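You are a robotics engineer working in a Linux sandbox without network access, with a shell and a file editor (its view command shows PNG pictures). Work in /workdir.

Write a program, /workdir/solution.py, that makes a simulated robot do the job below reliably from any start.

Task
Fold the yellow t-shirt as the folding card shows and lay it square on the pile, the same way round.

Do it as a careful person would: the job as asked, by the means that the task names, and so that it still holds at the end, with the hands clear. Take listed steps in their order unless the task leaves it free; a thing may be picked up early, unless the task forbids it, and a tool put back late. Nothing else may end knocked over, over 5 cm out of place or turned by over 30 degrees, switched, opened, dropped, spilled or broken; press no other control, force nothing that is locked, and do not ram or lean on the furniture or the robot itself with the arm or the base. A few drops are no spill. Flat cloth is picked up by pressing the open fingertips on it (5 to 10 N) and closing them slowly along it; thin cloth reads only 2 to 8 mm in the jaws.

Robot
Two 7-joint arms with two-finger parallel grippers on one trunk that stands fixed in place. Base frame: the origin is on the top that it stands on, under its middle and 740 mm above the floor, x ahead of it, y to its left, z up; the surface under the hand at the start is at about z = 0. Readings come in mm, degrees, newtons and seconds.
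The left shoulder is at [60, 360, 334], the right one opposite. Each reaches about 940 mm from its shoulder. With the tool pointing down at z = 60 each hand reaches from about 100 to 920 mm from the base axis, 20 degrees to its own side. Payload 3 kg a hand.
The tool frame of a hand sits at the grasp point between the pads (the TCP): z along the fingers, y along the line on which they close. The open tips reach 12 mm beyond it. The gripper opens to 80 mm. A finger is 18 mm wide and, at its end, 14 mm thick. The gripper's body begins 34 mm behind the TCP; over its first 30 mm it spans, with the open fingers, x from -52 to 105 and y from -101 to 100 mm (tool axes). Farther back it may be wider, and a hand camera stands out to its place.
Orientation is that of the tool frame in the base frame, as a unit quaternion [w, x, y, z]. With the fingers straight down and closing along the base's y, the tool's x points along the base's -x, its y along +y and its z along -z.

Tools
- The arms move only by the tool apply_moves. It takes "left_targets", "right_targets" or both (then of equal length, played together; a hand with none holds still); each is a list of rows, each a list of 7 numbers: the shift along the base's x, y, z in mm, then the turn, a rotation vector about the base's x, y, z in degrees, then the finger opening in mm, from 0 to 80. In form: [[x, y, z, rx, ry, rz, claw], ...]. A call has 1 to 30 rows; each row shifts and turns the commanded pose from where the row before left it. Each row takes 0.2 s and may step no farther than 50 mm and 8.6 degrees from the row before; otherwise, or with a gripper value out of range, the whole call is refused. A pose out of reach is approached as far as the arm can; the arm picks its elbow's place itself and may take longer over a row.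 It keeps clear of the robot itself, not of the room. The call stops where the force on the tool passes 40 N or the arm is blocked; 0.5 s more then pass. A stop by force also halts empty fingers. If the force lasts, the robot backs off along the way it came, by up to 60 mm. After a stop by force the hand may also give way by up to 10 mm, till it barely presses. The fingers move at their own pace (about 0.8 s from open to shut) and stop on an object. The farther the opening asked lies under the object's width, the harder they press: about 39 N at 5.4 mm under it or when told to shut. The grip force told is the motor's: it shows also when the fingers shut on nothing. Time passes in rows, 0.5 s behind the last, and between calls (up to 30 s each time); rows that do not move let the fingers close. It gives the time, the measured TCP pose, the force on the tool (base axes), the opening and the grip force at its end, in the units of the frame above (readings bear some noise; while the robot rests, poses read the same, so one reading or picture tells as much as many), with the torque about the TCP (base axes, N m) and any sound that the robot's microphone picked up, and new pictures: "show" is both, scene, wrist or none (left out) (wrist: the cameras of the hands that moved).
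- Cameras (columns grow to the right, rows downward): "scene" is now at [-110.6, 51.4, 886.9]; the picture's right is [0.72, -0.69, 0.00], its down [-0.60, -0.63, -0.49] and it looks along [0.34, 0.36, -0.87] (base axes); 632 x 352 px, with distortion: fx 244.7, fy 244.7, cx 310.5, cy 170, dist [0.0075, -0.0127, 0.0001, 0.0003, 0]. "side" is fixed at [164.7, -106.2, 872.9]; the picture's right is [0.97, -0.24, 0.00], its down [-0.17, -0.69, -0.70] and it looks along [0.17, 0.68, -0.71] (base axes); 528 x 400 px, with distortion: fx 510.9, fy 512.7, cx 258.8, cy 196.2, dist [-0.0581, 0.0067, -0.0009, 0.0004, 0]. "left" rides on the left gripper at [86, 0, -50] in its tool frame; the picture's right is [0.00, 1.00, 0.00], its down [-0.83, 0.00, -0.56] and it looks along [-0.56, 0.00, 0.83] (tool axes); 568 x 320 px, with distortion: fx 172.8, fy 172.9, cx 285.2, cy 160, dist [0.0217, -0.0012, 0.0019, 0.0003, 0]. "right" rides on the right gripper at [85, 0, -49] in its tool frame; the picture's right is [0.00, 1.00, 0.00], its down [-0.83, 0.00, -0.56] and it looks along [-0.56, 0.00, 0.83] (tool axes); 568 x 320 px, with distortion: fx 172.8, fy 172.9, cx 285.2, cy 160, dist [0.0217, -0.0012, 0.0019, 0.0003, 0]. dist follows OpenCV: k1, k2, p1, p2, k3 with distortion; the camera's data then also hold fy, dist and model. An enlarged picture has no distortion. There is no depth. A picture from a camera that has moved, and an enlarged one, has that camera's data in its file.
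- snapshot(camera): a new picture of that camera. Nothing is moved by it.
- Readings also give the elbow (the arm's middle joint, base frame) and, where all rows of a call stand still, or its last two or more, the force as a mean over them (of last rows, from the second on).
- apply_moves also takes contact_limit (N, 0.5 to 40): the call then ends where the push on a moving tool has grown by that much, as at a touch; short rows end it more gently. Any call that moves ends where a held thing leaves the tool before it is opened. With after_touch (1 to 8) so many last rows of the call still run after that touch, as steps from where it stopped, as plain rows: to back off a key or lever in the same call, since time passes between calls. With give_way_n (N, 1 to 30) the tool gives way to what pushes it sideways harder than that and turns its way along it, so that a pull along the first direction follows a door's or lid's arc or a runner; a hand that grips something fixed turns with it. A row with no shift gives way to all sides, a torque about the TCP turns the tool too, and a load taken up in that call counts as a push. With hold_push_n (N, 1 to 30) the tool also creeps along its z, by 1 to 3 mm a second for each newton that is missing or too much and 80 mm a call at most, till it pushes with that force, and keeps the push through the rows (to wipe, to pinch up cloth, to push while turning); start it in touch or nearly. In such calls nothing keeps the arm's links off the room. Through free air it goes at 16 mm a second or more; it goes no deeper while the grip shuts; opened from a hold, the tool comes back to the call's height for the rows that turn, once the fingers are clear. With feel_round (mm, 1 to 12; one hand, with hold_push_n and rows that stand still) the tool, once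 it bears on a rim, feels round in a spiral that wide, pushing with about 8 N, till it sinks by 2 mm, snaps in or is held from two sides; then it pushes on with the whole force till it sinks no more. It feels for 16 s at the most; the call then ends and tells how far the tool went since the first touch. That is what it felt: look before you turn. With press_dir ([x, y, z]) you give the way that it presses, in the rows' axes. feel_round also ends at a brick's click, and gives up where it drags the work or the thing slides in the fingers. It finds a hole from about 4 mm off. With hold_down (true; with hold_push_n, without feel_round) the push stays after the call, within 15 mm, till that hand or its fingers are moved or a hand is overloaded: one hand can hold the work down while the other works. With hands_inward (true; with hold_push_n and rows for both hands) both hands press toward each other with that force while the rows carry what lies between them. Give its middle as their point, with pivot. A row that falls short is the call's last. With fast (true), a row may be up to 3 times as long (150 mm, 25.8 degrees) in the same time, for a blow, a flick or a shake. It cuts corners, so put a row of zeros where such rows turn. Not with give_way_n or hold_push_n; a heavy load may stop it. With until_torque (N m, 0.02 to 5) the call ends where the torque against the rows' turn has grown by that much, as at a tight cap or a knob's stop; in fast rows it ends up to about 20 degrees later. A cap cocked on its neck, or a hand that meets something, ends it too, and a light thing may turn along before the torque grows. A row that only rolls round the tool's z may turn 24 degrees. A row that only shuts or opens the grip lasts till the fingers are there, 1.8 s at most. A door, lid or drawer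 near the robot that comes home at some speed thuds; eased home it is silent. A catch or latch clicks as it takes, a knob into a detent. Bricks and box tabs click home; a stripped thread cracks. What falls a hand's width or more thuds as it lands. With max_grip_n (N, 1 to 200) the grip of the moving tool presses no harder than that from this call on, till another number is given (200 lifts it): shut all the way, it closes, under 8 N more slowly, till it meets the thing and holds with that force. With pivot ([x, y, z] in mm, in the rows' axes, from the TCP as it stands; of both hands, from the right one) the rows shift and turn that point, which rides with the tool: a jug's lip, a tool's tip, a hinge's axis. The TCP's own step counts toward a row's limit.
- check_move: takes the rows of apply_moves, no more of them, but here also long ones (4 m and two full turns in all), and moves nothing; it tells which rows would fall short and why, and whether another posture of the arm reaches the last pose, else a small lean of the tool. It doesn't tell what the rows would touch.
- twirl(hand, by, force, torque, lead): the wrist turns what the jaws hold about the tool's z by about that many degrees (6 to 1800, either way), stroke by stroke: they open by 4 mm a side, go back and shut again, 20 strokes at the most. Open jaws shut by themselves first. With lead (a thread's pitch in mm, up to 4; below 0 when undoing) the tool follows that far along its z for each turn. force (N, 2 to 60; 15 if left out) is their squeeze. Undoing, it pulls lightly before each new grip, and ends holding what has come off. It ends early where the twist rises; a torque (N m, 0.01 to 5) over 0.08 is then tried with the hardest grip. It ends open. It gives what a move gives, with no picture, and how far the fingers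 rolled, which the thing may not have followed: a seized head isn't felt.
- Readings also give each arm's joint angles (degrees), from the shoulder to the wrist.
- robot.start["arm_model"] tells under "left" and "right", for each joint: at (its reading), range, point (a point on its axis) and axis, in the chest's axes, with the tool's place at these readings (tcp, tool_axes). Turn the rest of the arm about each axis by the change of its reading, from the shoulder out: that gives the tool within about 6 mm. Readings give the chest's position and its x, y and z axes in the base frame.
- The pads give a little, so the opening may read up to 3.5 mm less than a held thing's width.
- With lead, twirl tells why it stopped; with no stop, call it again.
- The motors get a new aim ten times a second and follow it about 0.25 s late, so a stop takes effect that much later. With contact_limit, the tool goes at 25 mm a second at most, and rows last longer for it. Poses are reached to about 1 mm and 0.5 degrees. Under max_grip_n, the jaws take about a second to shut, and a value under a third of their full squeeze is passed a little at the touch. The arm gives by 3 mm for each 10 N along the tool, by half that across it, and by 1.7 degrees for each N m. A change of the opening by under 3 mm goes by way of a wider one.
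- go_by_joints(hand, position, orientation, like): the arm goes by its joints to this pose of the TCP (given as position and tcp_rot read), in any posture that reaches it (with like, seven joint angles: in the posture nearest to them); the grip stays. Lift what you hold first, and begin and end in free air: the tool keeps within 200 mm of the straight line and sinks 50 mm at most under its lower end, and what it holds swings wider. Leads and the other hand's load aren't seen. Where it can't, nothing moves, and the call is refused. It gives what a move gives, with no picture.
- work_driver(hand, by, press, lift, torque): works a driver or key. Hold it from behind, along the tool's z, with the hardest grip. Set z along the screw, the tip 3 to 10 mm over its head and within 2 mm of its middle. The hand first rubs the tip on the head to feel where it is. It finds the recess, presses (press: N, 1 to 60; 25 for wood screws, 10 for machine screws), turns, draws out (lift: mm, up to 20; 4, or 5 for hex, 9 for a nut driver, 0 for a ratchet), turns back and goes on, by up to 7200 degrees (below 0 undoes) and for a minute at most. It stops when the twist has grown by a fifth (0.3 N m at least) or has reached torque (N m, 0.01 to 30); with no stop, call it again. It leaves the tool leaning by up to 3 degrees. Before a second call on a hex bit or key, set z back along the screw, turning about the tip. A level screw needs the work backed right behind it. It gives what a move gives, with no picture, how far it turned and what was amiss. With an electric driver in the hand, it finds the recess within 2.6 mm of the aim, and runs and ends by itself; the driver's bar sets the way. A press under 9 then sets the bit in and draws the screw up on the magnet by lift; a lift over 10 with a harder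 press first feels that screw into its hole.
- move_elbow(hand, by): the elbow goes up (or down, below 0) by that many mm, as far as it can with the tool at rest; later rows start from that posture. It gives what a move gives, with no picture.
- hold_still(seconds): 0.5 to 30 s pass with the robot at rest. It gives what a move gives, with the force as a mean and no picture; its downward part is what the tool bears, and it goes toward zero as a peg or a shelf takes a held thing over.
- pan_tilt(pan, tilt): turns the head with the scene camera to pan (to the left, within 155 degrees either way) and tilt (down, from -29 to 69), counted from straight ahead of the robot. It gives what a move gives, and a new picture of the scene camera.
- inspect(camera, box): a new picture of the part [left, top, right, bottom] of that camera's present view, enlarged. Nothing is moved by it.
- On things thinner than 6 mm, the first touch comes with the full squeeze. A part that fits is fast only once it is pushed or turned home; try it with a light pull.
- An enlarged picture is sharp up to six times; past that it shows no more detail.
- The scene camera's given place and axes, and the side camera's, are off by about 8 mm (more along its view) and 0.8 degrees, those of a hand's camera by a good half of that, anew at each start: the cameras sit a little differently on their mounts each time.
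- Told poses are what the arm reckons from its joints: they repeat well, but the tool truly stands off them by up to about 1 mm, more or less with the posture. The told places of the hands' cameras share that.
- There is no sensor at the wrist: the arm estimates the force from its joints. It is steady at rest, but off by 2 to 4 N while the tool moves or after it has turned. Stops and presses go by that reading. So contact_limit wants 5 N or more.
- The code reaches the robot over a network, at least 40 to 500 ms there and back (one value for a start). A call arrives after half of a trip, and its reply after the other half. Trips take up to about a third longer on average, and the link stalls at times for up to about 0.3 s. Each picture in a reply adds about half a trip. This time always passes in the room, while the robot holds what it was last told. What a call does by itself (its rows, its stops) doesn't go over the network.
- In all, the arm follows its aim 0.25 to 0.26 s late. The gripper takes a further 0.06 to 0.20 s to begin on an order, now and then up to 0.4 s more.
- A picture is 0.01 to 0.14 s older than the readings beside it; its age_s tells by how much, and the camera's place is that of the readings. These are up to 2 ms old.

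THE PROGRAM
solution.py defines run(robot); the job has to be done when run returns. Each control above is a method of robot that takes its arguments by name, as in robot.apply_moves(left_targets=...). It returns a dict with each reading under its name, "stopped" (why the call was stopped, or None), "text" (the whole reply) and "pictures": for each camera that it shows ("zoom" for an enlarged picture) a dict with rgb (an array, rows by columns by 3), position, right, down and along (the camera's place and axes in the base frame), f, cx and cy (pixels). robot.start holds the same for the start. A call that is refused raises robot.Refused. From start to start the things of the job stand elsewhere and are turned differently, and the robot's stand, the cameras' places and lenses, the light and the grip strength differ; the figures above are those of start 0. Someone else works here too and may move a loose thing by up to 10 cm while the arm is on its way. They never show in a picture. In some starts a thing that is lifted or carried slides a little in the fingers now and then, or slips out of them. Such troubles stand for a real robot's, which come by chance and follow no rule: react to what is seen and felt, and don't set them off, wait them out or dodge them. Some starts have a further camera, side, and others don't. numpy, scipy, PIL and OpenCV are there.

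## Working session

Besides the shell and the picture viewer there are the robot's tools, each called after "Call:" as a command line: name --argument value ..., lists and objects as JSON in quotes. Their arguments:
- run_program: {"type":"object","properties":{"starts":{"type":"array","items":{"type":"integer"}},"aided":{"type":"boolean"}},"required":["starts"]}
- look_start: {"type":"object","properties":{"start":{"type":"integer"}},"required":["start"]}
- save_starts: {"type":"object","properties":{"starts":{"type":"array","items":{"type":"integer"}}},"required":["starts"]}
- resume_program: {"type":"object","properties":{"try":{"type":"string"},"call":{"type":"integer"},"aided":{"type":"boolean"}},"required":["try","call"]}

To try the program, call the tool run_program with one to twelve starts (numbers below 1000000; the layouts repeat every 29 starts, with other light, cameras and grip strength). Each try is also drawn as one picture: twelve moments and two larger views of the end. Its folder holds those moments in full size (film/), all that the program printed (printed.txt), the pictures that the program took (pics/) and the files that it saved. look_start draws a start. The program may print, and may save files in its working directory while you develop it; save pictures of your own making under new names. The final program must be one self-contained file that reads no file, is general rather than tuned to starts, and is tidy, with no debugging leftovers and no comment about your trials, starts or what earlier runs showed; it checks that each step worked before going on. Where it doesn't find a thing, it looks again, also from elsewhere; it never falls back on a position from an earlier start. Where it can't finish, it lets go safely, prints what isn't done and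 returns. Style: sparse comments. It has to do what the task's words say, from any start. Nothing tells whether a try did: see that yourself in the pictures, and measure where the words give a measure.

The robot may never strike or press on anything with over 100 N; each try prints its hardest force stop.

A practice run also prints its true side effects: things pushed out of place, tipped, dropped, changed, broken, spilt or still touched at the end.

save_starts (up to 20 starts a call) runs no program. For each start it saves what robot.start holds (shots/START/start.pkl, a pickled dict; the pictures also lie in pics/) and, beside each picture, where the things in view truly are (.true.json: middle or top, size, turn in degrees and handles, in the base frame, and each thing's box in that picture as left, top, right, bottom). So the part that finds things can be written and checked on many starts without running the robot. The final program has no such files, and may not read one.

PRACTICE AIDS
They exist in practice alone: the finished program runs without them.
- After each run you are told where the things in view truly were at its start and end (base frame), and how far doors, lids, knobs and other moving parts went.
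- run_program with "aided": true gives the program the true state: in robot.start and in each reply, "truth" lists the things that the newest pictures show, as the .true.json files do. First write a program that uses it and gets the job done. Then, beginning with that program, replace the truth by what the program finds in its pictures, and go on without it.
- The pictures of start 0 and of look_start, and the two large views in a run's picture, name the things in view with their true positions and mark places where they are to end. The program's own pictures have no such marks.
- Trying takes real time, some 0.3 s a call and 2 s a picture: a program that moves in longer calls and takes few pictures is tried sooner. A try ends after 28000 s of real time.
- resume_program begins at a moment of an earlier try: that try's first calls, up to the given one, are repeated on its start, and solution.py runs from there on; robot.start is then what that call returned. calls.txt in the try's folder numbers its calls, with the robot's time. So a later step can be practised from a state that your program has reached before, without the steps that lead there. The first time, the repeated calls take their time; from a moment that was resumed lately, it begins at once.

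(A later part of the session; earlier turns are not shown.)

View /workdir/pics/s.png

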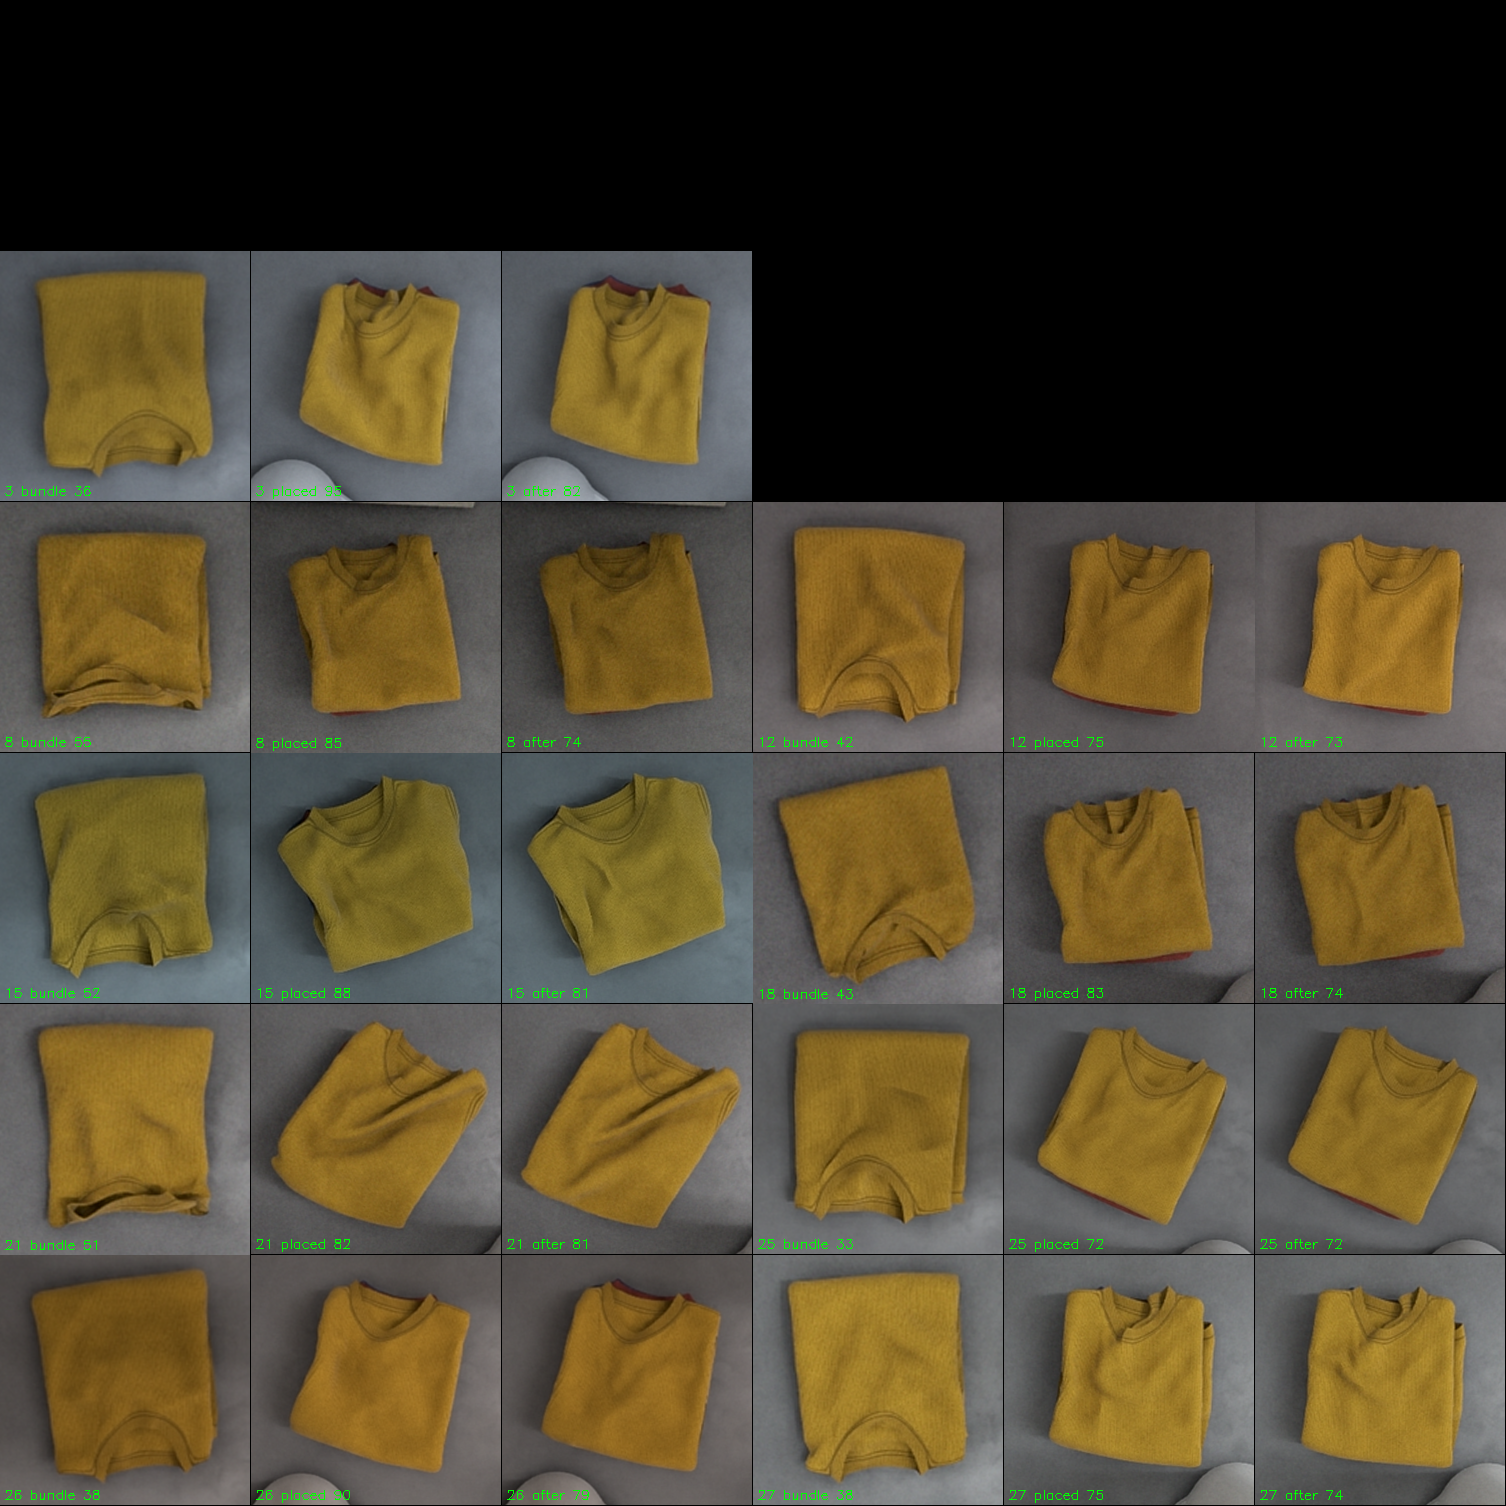

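```bash
cd /workdir; ls; wc -l src/*; cat mk.sh; cat src/a_geom.py src/b_plan.py
```

```text
b1.py
dv.py
e1.py
e10.py
e11.py
e12.py
e13.py
e14.py
e15.py
e16.py
e17.py
e18.py
e2.py
e3.py
e4.py
e5.py
e6.py
e7.py
e8.py
e9.py
ed.py
h1.py
ids.py
k1.py
k2.py
kin.py
l2.sh
l3.sh
lay.py
lg.sh
lib0.py
lib1.py
lib2.py
lib3.py
lib4.py
lib5.py
lid.py
lv.sh
m2.py
m3.py
m4.py
mk.sh
mkids.py
mock.py
o1.py
o2.py
o3.py
o4.py
off.py
p1.py
pics
pv.py
r1.py
rb.py
rs.py
runs
sh.py
shots
solution.py
src
src_037
src_044
st.py
start0
summ.py
t1.py
t2.py
t3.py
t4.py
v1.py
va.py
ve.py
vs.py
vv.py
vz.py
x1.py
x2.py
  157 src/a_geom.py
  161 src/b_plan.py
  123 src/c_arms.py
  129 src/d_see.py
   15 src/dev.py
  217 src/e_job.py
  802 total
cat src/a_geom.py src/b_plan.py src/c_arms.py src/d_see.py src/e_job.py src/dev.py $@ > solution.py
"""Fold the yellow t-shirt as on the card and lay it on the pile. Units: mm, degrees, newtons."""
from contextlib import suppress

import cv2
import numpy as np
from scipy.ndimage import gaussian_filter, map_coordinates
from scipy.optimize import least_squares
from scipy.spatial.transform import Rotation

LEFT, RIGHT = HANDS = ('left', 'right')
SIDE = {LEFT: 1, RIGHT: -1}
SHOULDER = {h: np.array([60.0, 360.0 * SIDE[h], 334.0]) for h in HANDS}
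GIVE = .3  # mm that an arm gives for each newton along the tool


class Trouble(Exception):
    """A step did not work."""


class Stopped(Trouble):
    """The robot ended a move early."""


# ---------------------------------------------------------------- geometry

def heading(angle):
    return np.array([np.cos(np.radians(angle)), np.sin(np.radians(angle))])


def bearing(v):
    return np.degrees(np.arctan2(v[1], v[0]))


def unit(v):
    return v / np.linalg.norm(v)


def nearest(angle, near, period):
    return angle + period * np.round((near - angle) / period)


def turn(vector):
    return Rotation.from_rotvec(vector, degrees=True).as_matrix()


class Frame:
    """Axes on the table: u from the hem to the collar, v to its left (side 1) or right (side -1)."""

    def __init__(self, origin, angle, side=1):
        self.origin, self.angle, self.side = np.array(origin, float), angle, side
        self.u, self.v = heading(angle), side * heading(angle + 90)

    def at(self, u, v):
        return self.origin + u * self.u + v * self.v

    def local(self, points):
        return (points - self.origin) @ self.u, (points - self.origin) @ self.v

    def moved(self, u, v, by=0.0):
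        return Frame(self.at(u, v), self.angle + by, self.side)


def pose(xy, z, yaw, lean=(0, 0)):
    """Tool pose with the fingers down; they point towards `lean` by as many degrees as it is long."""
    return np.array([xy[0], xy[1], z], float), turn([lean[1], -lean[0], 0]) @ turn([0, 0, yaw]) @ np.diag([-1.0, 1, -1])


def yaw_of(axes):
    return bearing(axes[:, 1]) - 90


def eased(hand, xy, z, yaw, lean=(0, 0), about=None):
    """The same, leaning just enough to keep the wrist within reach and clear of both shoulders.

    A pinch that closes along `about` leans as little as it can, and only so that both fingers stay level."""
    out, other = unit(xy - SHOULDER[hand][:2]), SHOULDER[hand] * [1, -1, 1]
    way = out if about is None else heading(nearest(bearing(about) + 90, bearing(out), 180))
    lean = np.array(lean, float)
    for _ in range(25):
        place, axes = pose(xy, z, yaw, lean)
        reach = place - 207 * axes[:, 2] - SHOULDER[hand]
        wrist = np.linalg.norm(reach + 88 * unit(np.cross(np.cross([0, 0, 1], reach), axes[:, 2])))
        if not (236 if about is None else 208) <= wrist <= 708:
            lean += 2 * way * np.sign(wrist - 470)
        elif about is None and np.linalg.norm(reach + SHOULDER[hand] - other) < 255:
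            lean += 2 * unit(other[:2] - xy)
        else:
            break
    return place, axes


def steps(start, legs, length, angle=8.0):
    """Cuts the legs ({hand: pose}) into rows that the hands play together."""
    rows, now = {h: [] for h in start}, dict(start)
    for leg in legs:
        moves = {h: np.r_[leg[h][0] - now[h][0],
                          Rotation.from_matrix(leg[h][1] @ now[h][1].T).as_rotvec(degrees=True)] for h in rows}
        n = max(int(np.ceil(max(np.linalg.norm(m[:3]) / length, np.linalg.norm(m[3:]) / angle, 1))) for m in moves.values())
        for h in rows:
            rows[h] += [moves[h] / n] * n
        now = leg
    return rows


# ---------------------------------------------------------------- arm model

LINKS = np.array([[0, 0, 0], [0, 0, 0], [0, 0, 316], [82.5, 0, 0], [-82.5, 0, 384], [0, 0, 0], [-88, 0, 107]])
LOWEST, HIGHEST = np.array([[-164, -99, -164, 6, -164, -33, -209], [164, 99, 164, 176, 164, 179, 119]])


def chain(hand, joints):
    """Tool place, tool axes, joint places and joint axes."""
    place, axes, points, hinges = SHOULDER[hand], np.eye(3), [], []
    for i, angle in enumerate(np.radians(joints)):
        place = place + axes @ LINKS[i]
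        sign = 1 if i % 2 else -SIDE[hand]
        c, s = np.cos(angle), sign * np.sin(angle)
        points.append(place)
        hinges.append(axes[:, 1] if i % 2 else sign * axes[:, 2])
        axes = axes @ ([[c, 0, s], [0, 1, 0], [-s, 0, c]] if i % 2 else [[c, -s, 0], [s, c, 0], [0, 0, 1]])
    return place + 100 * axes[:, 2], axes, np.array(points), np.array(hinges)


def follow(hand, joints, goal, rounds=2, free=np.ones(7)):
    """The least change of the joints that reaches the goal, which is how the arm itself moves."""
    for _ in range(rounds):
        place, axes, points, hinges = chain(hand, joints)
        error = np.r_[(goal[0] - place) / 300, Rotation.from_matrix(goal[1] @ axes.T).as_rotvec()]
        jacobian = np.vstack([np.cross(hinges, place - points).T / 300, hinges.T]) * free
        change = jacobian.T @ np.linalg.solve(jacobian @ jacobian.T + 1e-3 * np.eye(6), error)
        joints = joints + np.degrees(change) / max(1, 2 * np.abs(change).max())
    return joints


def posture(hand, goal, swing=0.0):
    """Joints for a pose, with the third joint at `swing`."""
    azimuth = bearing(goal[0] - SHOULDER[hand])
    roll = nearest((yaw_of(goal[1]) - azimuth) * SIDE[hand], -45, 360)
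    guess = np.array([-azimuth * SIDE[hand] - swing, 0, swing, 120, 0, 60, roll])
    return follow(hand, guess, goal, 14, np.array([1, 1, 0, 1, 1, 1, 1]))


def best_swing(hand, legs, widest):
    """Cost and swing that best keep the elbow off the trunk and inside `widest`, and the joints off their ends."""
    place, axes = legs[-1][hand]
    legs = [{hand: leg[hand]} for leg in legs] + [{hand: eased(hand, place[:2], max(place[2], 200), yaw_of(axes))}] * (len(legs) > 1)

    def cost(swing):
        goal, track = legs[0][hand], [posture(hand, legs[0][hand], swing)]
        for row in steps(legs[0], legs[1:], 45, 20)[hand]:
            goal = goal[0] + row[:3], turn(row[3:]) @ goal[1]
            track.append(follow(hand, track[-1], goal))
        track, elbows = np.array(track), np.array([chain(hand, joints)[2][3] for joints in track])
        faults = (elbows[:, 1] - widest, 200 - np.linalg.norm(elbows[:, :2] - [-100, 0], axis=1),
                  12 * (3 - np.minimum(track - LOWEST, HIGHEST - track)), 2 * np.minimum(np.abs(track[:, 2]) - 45, 4 * (track[:, 3] - 160)))
        return max(0, *map(np.max, faults)) + abs(swing) / 5 + np.ptp(track[:, 4]) / 10
    return min((cost(swing), swing) for swing in range(-60, 61, 15))


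# ---------------------------------------------------------------- plans

class Pinch:
    """A place to pinch: `edge` lies on the rim of the cloth and `out` points away from the cloth there.

    The hand leans so that the outer finger gets under the rim while the inner one stands on the cloth."""

    def __init__(self, hand, edge, out, yaw, depth=34, spare=4, height=16, lean=3, push=8):
        self.hand, self.edge, self.out, self.depth, self.height, self.push = hand, edge, out, depth, height, push
        self.gap, self.lean, self.yaw = depth + spare, -lean * out, nearest(bearing(out) - 90, yaw, 180)

    @property
    def spot(self):
        return self.edge - self.depth * self.out

    def between(self, inward=0.0):
        return self.spot + self.out * self.gap / 2 * (1 - inward)

    def above(self, z, aside):
        return eased(self.hand, self.between() + [0, aside * SIDE[self.hand]], z, self.yaw, self.lean)

    def down(self, inward=0.0):
        return eased(self.hand, self.between(inward), self.height, self.yaw, self.lean, about=self.out)


def approach(pinches):
    legs = [{p.hand: p.above(z, aside) for p in pinches} for z, aside in ((200, 40 * (len(pinches) - 1)), (65, 0))]
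    return legs + [{p.hand: p.down(inward) for p in pinches} for inward in (0, 1)]


def flip_legs(shirt, lane, hem, sleeve):
    """Lifts one side of the shirt, lays the shirt down on its other face along `lane` and tucks that side back in."""
    (u0, u1), (v0, v1) = shirt.local(np.array([hem.spot, sleeve.spot]))
    span, rise = np.hypot(u1 - u0, v1 - v0) - 1, v1 - v0
    short = 214 - v1

    def leg(frame, places, lean=0):
        return {p.hand: eased(p.hand, frame.at(u, v), z, p.yaw + frame.angle - shirt.angle, lean * frame.v)
                for p, (u, v, z) in zip((hem, sleeve), places)}

    def hanging(share, v, z, lean, tilt):
        frame = Frame(shirt.at(200, 0) * (1 - share) + lane.at(200, 0) * share,
                      shirt.angle + share * (lane.angle - shirt.angle), shirt.side).moved(-200, 0)
        drop = rise * (1 - tilt)
        return leg(frame, [(u1 - np.sqrt(span ** 2 - drop ** 2), v, z - drop), (u1, v, z)], lean)

    def tucking(va, za, vb, zb):
        length = min(u1 - u0, np.sqrt(span ** 2 - (va - vb) ** 2 - (za - zb) ** 2))
        return leg(lane.moved(u1, -105, 5 * lane.side), [(u0 - u1, va, za), (u0 - u1 + length, vb, zb)])

    return [hanging(.1, 160, 115, 0, .35), hanging(.45, 135, 260, 10, .7), hanging(.85, 195, 375, 25, .7),
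            hanging(1, 270, 425, 30, .55), hanging(1, 220, 410, 30, .4), hanging(1, 80, 335 - short, 23, .4),
            hanging(1, -105, 175 - short, 11, .4), tucking(0, 57, 0, 165 - short),
            tucking(35, 50, 60 - short / 2, 105 - short / 2), tucking(73, 26, 121 - short, 32)]


def fold_legs(pinches, goals, heights, leans):
    """Carries each pinch in a low arch to its goal, with the fingers trailing."""
    legs = []
    for s in (.1, .25, .4, .5, .6, .75, .88, 1):
        legs.append({})
        for p, goal, height, lean in zip(pinches, goals, heights, leans):
            way = goal - p.spot
            z = 18 + (height - 18) * s + .7 * np.linalg.norm(way) * min(s, 1 - s)
            legs[-1][p.hand] = eased(p.hand, p.spot + s * way, z, p.yaw, -unit(way) * lean * np.clip((s - .15) / .6, 0, 1))
    return legs


def arch_legs(pinches, ways, arch):
    """Carries two pinches side by side through stations of (distance along their ways, height, trailing lean)."""
    legs = []
    for i, (far, z, lean) in enumerate(arch):
        legs.append({})
        for p, way in zip(pinches, ways):
            apart = SIDE[p.hand] * heading(nearest(bearing(way) + 90, 90, 180)) * min(7, 3 * i + 1)
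            legs[-1][p.hand] = eased(p.hand, p.spot + far * way, z, p.yaw, -lean * unit(way) - apart)
    return legs


def hem_legs(pinches, goals, back):
    """Draws the shirt `back` by its hem, first along the table and then by lifting, and carries the hem over to the goals."""
    far = np.mean([np.linalg.norm(goal - p.spot) for p, goal in zip(pinches, goals)])
    lean, z, brush = TUNE.get('hem', (15, 50, 45))
    low = max(back - 65, 0)
    lift = [(45 - low, 125, 0), (65 - low, 143 + 1.2 * (back - low), 2)] if back else [(70, 115, 2)]
    arch = [(.47 * far, .5 * far, 5), (far - 100, 125, .6 * lean), (far - 50, 88, .9 * lean), (far, z, lean), (far + brush, z - 5, lean)]
    return arch_legs(pinches, [(goal - p.spot) / far for p, goal in zip(pinches, goals)],
                     [(12 - low, 55, 0)] + lift + [(along - back, *rest) for along, *rest in arch])


def turning_legs(pinches, way, hanging):
    """Lifts the open end till the packet stands on its fold, and lays it down on its other face."""
    far = hanging + TUNE.get('taut', 45)
    lean, z, brush = TUNE.get('turn', (15, 50, 72))
    return arch_legs(pinches, [way] * 2, [(0, 60, 0), (0, 130, 0), (5, hanging + 20, 0), (55, hanging + 5, .2 * lean), (.55 * far, .8 * hanging, .5 * lean),
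                                          (far - 50, 85, .8 * lean), (far, z, lean), (far + brush, z - 5, lean)])


def sliding_legs(start, goal, by, yaw, spots, floor):
    def leg(share, z):
        frame = Frame(start.origin + share * (goal.origin - start.origin), start.angle + share * by)
        return {h: eased(h, frame.at(u, 0), z, yaw + share * by) if z > 150 else pose(frame.at(u, 0), z, yaw + share * by) for h, u in spots.items()}
    return [leg(0, z) for z in (200, floor + 70)] + [leg(share, floor + 24) for share in np.linspace(0, 1, 7)]


def flipping_lane(shirt):
    """Where the shirt is turned over: about where it lies, but within the reach of both arms."""
    x, y = shirt.at(230, 0)
    if y > 370:
        return Frame([x - 18, y + 10], 87, shirt.side).moved(-225, 0)
    if shirt.side > 0:
        return Frame([x + 32, y + 5], 3, shirt.side).moved(-225, 0)
    levels = [0, 100, 200, 300]
    middle = [x + np.interp(y, levels, [28, 46, 40, 46]), y + np.interp(y, levels, [10, -10, -25, -45])]
    return Frame(middle, 2, shirt.side).moved(-225, 0)


def folding_place(home):
    """A place for the hem, near the shirt's first one, at which both hands still get down beside their bases."""
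    y = min(home[1] - 15, max(home[1] - 75, 122), 352)
    return Frame([46 + np.sqrt(max(286 ** 2 - (abs(y) - 285) ** 2, 200 ** 2)), y], 0)


def beyond_reach(xy):
    """How much nearer along x a place must be for the upright right hand."""
    return xy[0] - SHOULDER[RIGHT][0] - np.sqrt(max(798 ** 2 - (xy[1] - SHOULDER[RIGHT][1]) ** 2, 0))


def pulling_way(pile):
    """The direction in which the bundle is drawn on to the pile: from the front right, but clear of the left arm's base."""
    for angle in np.arange(np.clip(pile.angle + 140, 0, np.interp(pile.origin[0], [270, 420], [132, 112])), 90, -2):
        if np.linalg.norm(pile.origin + 85 * heading(angle) - SHOULDER[LEFT][:2]) > 225 or pile.origin[1] > SHOULDER[LEFT][1]:
            return heading(angle)
    return heading(90)


def rim_along(frame, size, way):
    """Distance from the middle of a box to its rim in that direction."""
    return np.min(size / 2 / np.maximum(np.abs([way @ frame.u, way @ frame.v]), 1e-6))


def leading_pinch(bundle, size, angle):
    """Pinch through all layers at the rim that leads, `angle` from the collar's direction."""
    angle -= TUNE.get('delta', 8)
    way = heading(bundle.angle + angle)
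    corner = np.clip((angle - 112) / 25, 0, 1)
    out = heading(bundle.angle + 90 + corner * (angle - 90))
    depth = 48 + 2 * corner
    spot = bundle.origin + way * (rim_along(bundle, size, way) - depth / (way @ out))
    return Pinch(LEFT, spot + depth * out, out, bundle.angle, depth, spare=8, height=22, lean=9, push=12)


def drawing_legs(bundle, pile, size, pinch, way):
    """Draws the bundle over the edge of the pile, with its leading part lifted."""
    goal = pile.at(*bundle.local(pinch.spot))
    goal, yaw = goal + 14 * pile.v - 2 * pile.u, pinch.yaw + nearest(pile.angle - bundle.angle, 0, 360)
    rim = pile.origin - way * rim_along(pile, size, way)
    stations = [(pinch.spot + 10 * way, 70), (rim + 10 * way, 130), (goal - 115 * way, 145), (goal - 40 * way, 110), (goal, 72)]
    return [{LEFT: eased(LEFT, xy, z, yaw if i else pinch.yaw)} for i, (xy, z) in enumerate(stations)]
```

```bash
cd /workdir; cat src/c_arms.py
```

```text
# ---------------------------------------------------------------- moving

class Arms:
    def __init__(self, robot):
        self.robot, self.now = robot, robot.start
        self.gap = dict.fromkeys(HANDS, 80.0)
        self.widest = 375.0
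        if LEFT not in robot.start['pictures']: robot.start['pictures'].update(robot.snapshot(camera=LEFT)['pictures'])  # dbg

    def pose(self, hand):
        return np.array(self.now[hand + '_position'], float), Rotation.from_quat(np.roll(self.now[hand + '_tcp_rot'], -1)).as_matrix()

    def holds(self, hand):
        return 1.3 < self.now[hand + '_finger_gap'] < 20

    def heed(self, reply):
        self.now = reply
        TUNE['elbow'] = max(TUNE.get('elbow', 0), reply['left_elbow'][1])  # dbg
        if reply['stopped'] or 'short by' in reply['text']:  # dbg
            note('!!', [l[:230] for l in self.now['text'].split('\n') if 'short' in l or 'stopped' in l], *[(self.now[h + '_position'], self.now[h + '_joint angles']) for h in HANDS])  # dbg
        if reply['stopped']:
            raise Stopped(reply['stopped'])

    def play(self, rows, **options):
        for first in range(0, len(next(iter(rows.values()))), 30):
            targets = {h + '_targets': [[float(x) for x in row] for row in r[first:first + 30]] for h, r in rows.items()}
            self.heed(self.robot.apply_moves(**targets, **options))

    def move(self, legs, length=45.0, within=15):
        rows = steps({h: self.pose(h) for h in legs[0]}, legs, length)
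        self.play({h: [[*row, self.gap[h]] for row in rows[h]] for h in rows})
        if any(np.linalg.norm(self.pose(h)[0] - legs[-1][h][0]) > within for h in rows):
            raise Trouble('a pose is out of reach')

    def grip(self, hands, gap, rows=2, **options):
        self.gap.update(dict.fromkeys(hands, gap))
        self.play({h: [[0] * 6 + [gap]] * rows for h in hands}, **options)

    def shift(self, hands, by, length=45.0):
        self.move([{h: (self.pose(h)[0] + by, self.pose(h)[1]) for h in hands}], length)

    def rise(self, hands, z=200, away=(0, 0)):
        """Up and upright, moving `away` and a little apart once the fingers are clear."""
        legs = [{}, {}]
        for h in hands:
            place, axes = self.pose(h)
            if place[2] < z - 10:
                aside = np.add(away, [0, 35 * SIDE[h] * (len(hands) - 1)])
                for leg, share, height in zip(legs, (.3, 1), (max(place[2], .6 * z), z)):
                    leg[h] = eased(h, place[:2] + share * aside, height, yaw_of(axes))
        if legs[0]:
            self.move(legs, within=z / 2.5)

    def travel(self, hand, legs):
        """Goes to the first of the legs, in a posture that suits them all."""
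        goal, swing = legs[0][hand], best_swing(hand, legs, self.widest)[1]
        over = eased(hand, goal[0][:2] + [40, 60 * SIDE[hand]], 380, yaw_of(goal[1]))
        for stations in ([goal], [over, goal]):
            try:
                for place, axes in stations:
                    self.heed(self.robot.go_by_joints(
                        hand=hand, position=place.tolist(), like=posture(hand, (place, axes), swing).tolist(),
                        orientation=np.roll(Rotation.from_matrix(axes).as_quat(), 1).tolist()))
                return
            except self.robot.Refused as e:
                note('!! refused', hand, e, place, self.now[hand + '_joint angles'])  # dbg
        raise Trouble(f'the {hand} arm finds no way')

    def park_right(self):
        place = pose([400, -430], 400, 0)
        if np.linalg.norm(self.pose(RIGHT)[0] - place[0]) > 30:
            self.travel(RIGHT, [{RIGHT: place}])

    def look(self, xy, yaw=0):
        """A picture from straight above the place."""
        self.rise(HANDS)
        self.park_right()
        if self.gap[LEFT] < 60:
            self.grip([LEFT], 80)
        xy = np.array([np.clip(xy[0], 245, 480), xy[1]])
        self.travel(LEFT, [{LEFT: eased(LEFT, xy + 57 * heading(yaw), 400, yaw, -25 * heading(yaw))}])
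        height, width = self.robot.start['pictures'][LEFT]['rgb'].shape[:2]
        box = [int(share * size) for share, size in zip((.27, .08, .73, .78), (width, height) * 2)]
        reply = self.robot.inspect(camera=LEFT, box=box)
        spy(reply)  # dbg
        return reply['pictures']['zoom']

    def press(self, pinches):
        """Lowers the open fingertips till the arm gives as much as their push should make it."""
        aim = {p.hand: p.height for p in pinches}
        for _ in range(6):
            lack = {p.hand: np.clip(GIVE * p.push + aim[p.hand] - self.pose(p.hand)[0][2], 0, 5) for p in pinches}
            if max(lack.values()) < .5:
                break
            aim = {h: aim[h] - lack[h] for h in aim}
            self.play({h: [[0, 0, -lack[h] / 2, 0, 0, 0, self.gap[h]]] * 2 for h in aim})
        if TUNE.get('press'): note('  press', _, [self.pose(h)[0][2] for h in aim], [self.pose(h)[0][2] - aim[h] for h in aim], [self.now[h + '_contact_force'][2] for h in aim])  # dbg

    def pinch(self, pinches):
        """Presses the open fingertips on the cloth and shuts them along it, the inner one staying where it is."""
        for _ in range(3):
            self.gap.update({p.hand: p.gap for p in pinches})
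            self.move(approach(pinches)[1:3])
            with suppress(Stopped):
                self.press(pinches)
            self.gap.update({p.hand: 0 for p in pinches})
            for _ in range(3):
                with suppress(Stopped):
                    gaps = [self.now[p.hand + '_finger_gap'] for p in pinches]
                    n = int(max(gaps) / 13) + 1
                    self.play({p.hand: [[*(-p.out * gap / 2 / n), 0, 0, 0, 0, gap * left / n] for left in range(n)[::-1]] + [[0] * 7, [0, 0, 8, 0, 0, 0, 0]]
                               for p, gap in zip(pinches, gaps)})
                    break
            note(' shut', [self.now[p.hand + '_finger_gap'] for p in pinches])  # dbg
            pinches = [p for p in pinches if not self.holds(p.hand)]
            if not pinches:
                return
            self.play({p.hand: [[*(p.out * p.gap / 4), 0, 0, 0, 0, p.gap * part] for part in (.5, 1)] for p in pinches})
            for p in pinches:
                p.depth, p.gap, p.push = p.depth + 3, min(p.gap + 7, 80), p.push + 2
        raise Trouble('the fingers get no hold of the cloth')
```

```bash
cd /workdir; cat src/d_see.py; cat src/dev.py r1.py lid.py v1.py | cut -c1-400
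```

```text
# ---------------------------------------------------------------- seeing

def yellow(rgb):
    r, g, b = np.moveaxis(rgb.astype(float), -1, 0)
    return (r > 1.7 * b + 10) & (g > .55 * r) & (g > 1.45 * b) & (r > 40)


def red(rgb):
    r, g, b = np.moveaxis(rgb.astype(float), -1, 0)
    return (r > 1.7 * g + 5) & (r > 1.3 * b) & (g < 1.45 * b + 5) & (r > 35)


class Camera:
    """The camera that took a picture, corrected by `error`: a shift and a turn in its own axes."""

    def __init__(self, picture, error):
        axes = np.transpose([picture[a] for a in ('right', 'down', 'along')])
        self.place, self.axes = picture['position'] + axes @ error[:3], axes @ turn(error[3:])
        self.f, self.centre = picture['f'], np.array([picture['cx'], picture['cy']])

    def pixels(self, points):
        rays = (points - self.place) @ self.axes
        return self.centre + self.f * rays[..., :2] / np.maximum(rays[..., 2:], 1e-3)

    def points(self, pixels, z):
        rays = np.c_[(pixels - self.centre) / self.f, np.ones(len(pixels))] @ self.axes.T
        return self.place + rays * (z - self.place[2]) / rays[:, 2:]


def largest(mask):
    """The outline of the largest blob of a mask, and that blob filled."""
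    mask = cv2.morphologyEx(cv2.morphologyEx(mask.astype(np.uint8), cv2.MORPH_OPEN, np.ones((3, 3))), cv2.MORPH_CLOSE, np.ones((3, 3)))
    outline = max(cv2.findContours(mask, cv2.RETR_EXTERNAL, cv2.CHAIN_APPROX_NONE)[0], key=cv2.contourArea, default=np.zeros((1, 1, 2), np.int32))
    return outline[:, 0], cv2.drawContours(np.zeros_like(mask), [outline], -1, 1, -1)


def mount_error(pictures):
    """How the camera sits on the hand, from pictures of the spread shirt: its outline must be the same in all."""
    outlines, masks = zip(*[largest(yellow(p['rgb'])) for p in pictures])
    outlines = [o[np.all((o > 3) & (o < np.array(m.shape[::-1]) - 4), axis=1)][::3] for o, m in zip(outlines, masks)]
    inside = gaussian_filter(cv2.distanceTransform(masks[0], cv2.DIST_L2, 5) - cv2.distanceTransform(1 - masks[0], cv2.DIST_L2, 5), 1.5)
    usual = np.array([4, 4, 5, .4, .4, .4])

    def misfit(x):
        points = np.vstack([Camera(p, x * usual).points(o, 3) for p, o in zip(pictures[1:], outlines[1:])])
        return np.r_[map_coordinates(inside, Camera(pictures[0], x * usual).pixels(points).T[::-1], order=1, output=float, mode='nearest') - .6, 2 * x]
    fit = least_squares(misfit, least_squares(misfit, np.zeros(6), loss='soft_l1').x, loss='cauchy')
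    note('mount', fit.x * usual, np.percentile(np.abs(misfit(np.zeros(6))), [50, 90]), np.percentile(np.abs(fit.fun), [50, 90]))  # dbg
    return fit.x * usual if np.median(np.abs(fit.fun)) < 1 and np.abs(fit.x).max() < 5 else np.zeros(6)


def patch(picture, error, colour, z, cell=1.5):
    """The largest patch of that colour, seen on a level plane at height z, as a grid of points."""
    xs, ys = np.meshgrid(np.arange(60, 860, cell), np.arange(-600, 1050, cell), indexing='ij')
    pixels = np.clip(Camera(picture, error).pixels(np.stack([xs, ys, np.full_like(xs, z)], -1)), -9, 9999).astype(np.float32)
    mask = largest(colour(cv2.remap(np.ascontiguousarray(picture['rgb']), pixels, None, cv2.INTER_LINEAR)))[1] > 0
    return Patch(np.stack([xs[mask], ys[mask]], 1), cell)


class Patch:
    def __init__(self, points, cell):
        self.points, self.area = points, len(points) * cell ** 2

    @property
    def middle(self):
        return self.points.mean(0)

    def rim(self, frame, places, across=True):
        """Lowest and highest v at each u of `places`, or lowest and highest u at each v."""
        along, other = frame.local(self.points)[::1 if across else -1]
        bands = [other[np.abs(along - place) < 5] for place in places]
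        if min(map(len, bands)) == 0:
            raise Trouble('the shirt has not the shape that it should have')
        return np.array([np.percentile(band, [.3, 99.7]) for band in bands]).T

    def bounds(self, frame):
        return np.percentile(frame.local(self.points), [.2, 99.8], axis=1).T

    def squared(self, angle, side=1, spread=20):
        """A frame about its middle, turned from `angle` so that the box around the patch is smallest."""
        frames = [Frame(self.middle, angle + by, side) for by in np.arange(-spread, spread + 1)]
        sample = Patch(self.points[::7], 1)
        return min(frames, key=lambda f: np.prod(np.diff(np.percentile(f.local(sample.points), [1.5, 98.5], axis=1), axis=0)))

    def aligned(self, frame, first, last, weights):
        """The frame turned along the side edges (weighted low v, high v), between two shares of the length."""
        for _ in range(2):
            places = np.interp(np.linspace(first, last, 14), [0, 1], self.bounds(frame)[0])
            line = np.dot(weights, self.rim(frame, places))
            slope = np.median([(line[j] - line[i]) / (places[j] - places[i]) for i in range(14) for j in range(i + 4, 14)])
            frame = frame.moved(0, 0, frame.side * np.degrees(np.arctan(slope)))
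        return frame


def spread_frame(cloth):
    """Frame of the spread shirt, from the middle of its hem; v points to the side that the arms can lift best."""
    def hem_length(frame):
        u = frame.local(cloth.points)[0]
        return np.sum(u < np.percentile(u, .05) + 10)
    frame = max((Frame(cloth.middle, angle, 1 if cloth.middle[1] < -50 else -1) for angle in range(-40, 41, 2)), key=hem_length)
    frame = cloth.aligned(frame, .06, .45, (.5, .5))
    start = cloth.bounds(frame)[0, 0]
    return frame.moved(start, cloth.rim(frame, start + np.arange(30, 200, 20)).mean())


def half_frame(cloth, lane):
    """Frame of the shirt with one side folded in, from the hem's end of that fold."""
    frame = cloth.aligned(lane, .09, .82, (1, 0))
    start = cloth.bounds(frame)[0, 0]
    return frame.moved(start, np.median(cloth.rim(frame, start + np.arange(40, 380, 20))[0]))


def box_frame(cloth, angle):
    """Frame about the middle of a folded shirt, and its length and width."""
    frame = cloth.aligned(cloth.squared(angle), .12, .8, (.5, .5))
    (start, end), _ = cloth.bounds(frame)
    low, high = np.median(cloth.rim(frame, np.linspace(start + 25, end - 45, 9)), axis=1)
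    return frame.moved((start + end) / 2, (low + high) / 2), np.array([end - start, high - low])


def pile_frame(pile):
    """Frame of the top shirt of the pile, with u towards the end where the shoulders slope away from the collar."""
    def filled(frame):
        u = frame.local(pile.points)[0]
        return np.sum(u > u.max() - 20)
    square = pile.squared(0, spread=45)
    return box_frame(pile, min((square.moved(0, 0, by) for by in (0, 90, 180, -90)), key=filled).angle)
TUNE = {}
def setup(job): pass
def after(job): pass
def _fmt(x):
    if isinstance(x, np.ndarray): x = x.tolist()
    if isinstance(x, (list, tuple)): return '[' + ' '.join(map(_fmt, x)) + ']'
    if isinstance(x, (float, np.floating)): return f'{x:.1f}' if abs(x) < 20 else f'{x:.0f}'
    return str(x)
def note(*a):
    with open('log.txt', 'a') as f: print(*map(_fmt, a), file=f)
def spy(reply):
    for t in reply.get('truth', []):
        if t['name'] == 'yellow t-shirt': note('  top', t['top_z'])
        if t['name'] == 'yellow t-shirt' and t['top_z'] > 50 and t['lies_open'] < .4: TUNE['truth'] = t
def corners(job): pass
def resume(robot, error, pile):
    job = Job(robot); job.error = np.array(error, float); job.arms.gap = {h: robot.start[h + '_finger_gap'] for h in HANDS}
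    job.pile = Frame(pile, 0); job.size = np.array([212., 174]); job.arms.widest = max(375, pile[1] + 60); return job
def corners(job):
    if 'truth' in TUNE: note('corners', [np.round(job.pile.local(np.array(c[:2]))) for c in TUNE['truth']['corners']], 'elbow', TUNE['elbow'])
def after(job): corners(job)
LT = [[322, 438, 332, 556, 63, 291], [404, 523, 299, 581, 118, 282], [527, 264, 288, 567, -270, 326], [613, 110, 295, 486, -324, 340], [556, 414, 331, 648, -92, 268], [638, 213, 340, 488, -179, 326], [457, 492, 249, 556, -13, 283], [429, 535, 342, 602, 94, 261], [491, 173, 308, 507, -196, 247], [388, 548, 274, 551, 99, 340], [623, 220, 267, 478, -212, 296], [614, 288, 236, 535, -239, 246], [572, 2
def lid(robot): return int(np.argmin(np.abs(np.array(LT) - (list(robot.start['left_position']) + list(robot.start['right_position']))).sum(1)))
V = {0: 0, 7: 1, 1: 0, 21: 1, 18: 0, 27: 1, 25: 0, 26: 1, 3: 0, 12: 1, 8: 0, 15: 1}
def setup(job):
    TUNE['smooth'] = [(63, 30), (69, 24)][V[lid(job.robot)]]; note('tune', TUNE['smooth'])
```

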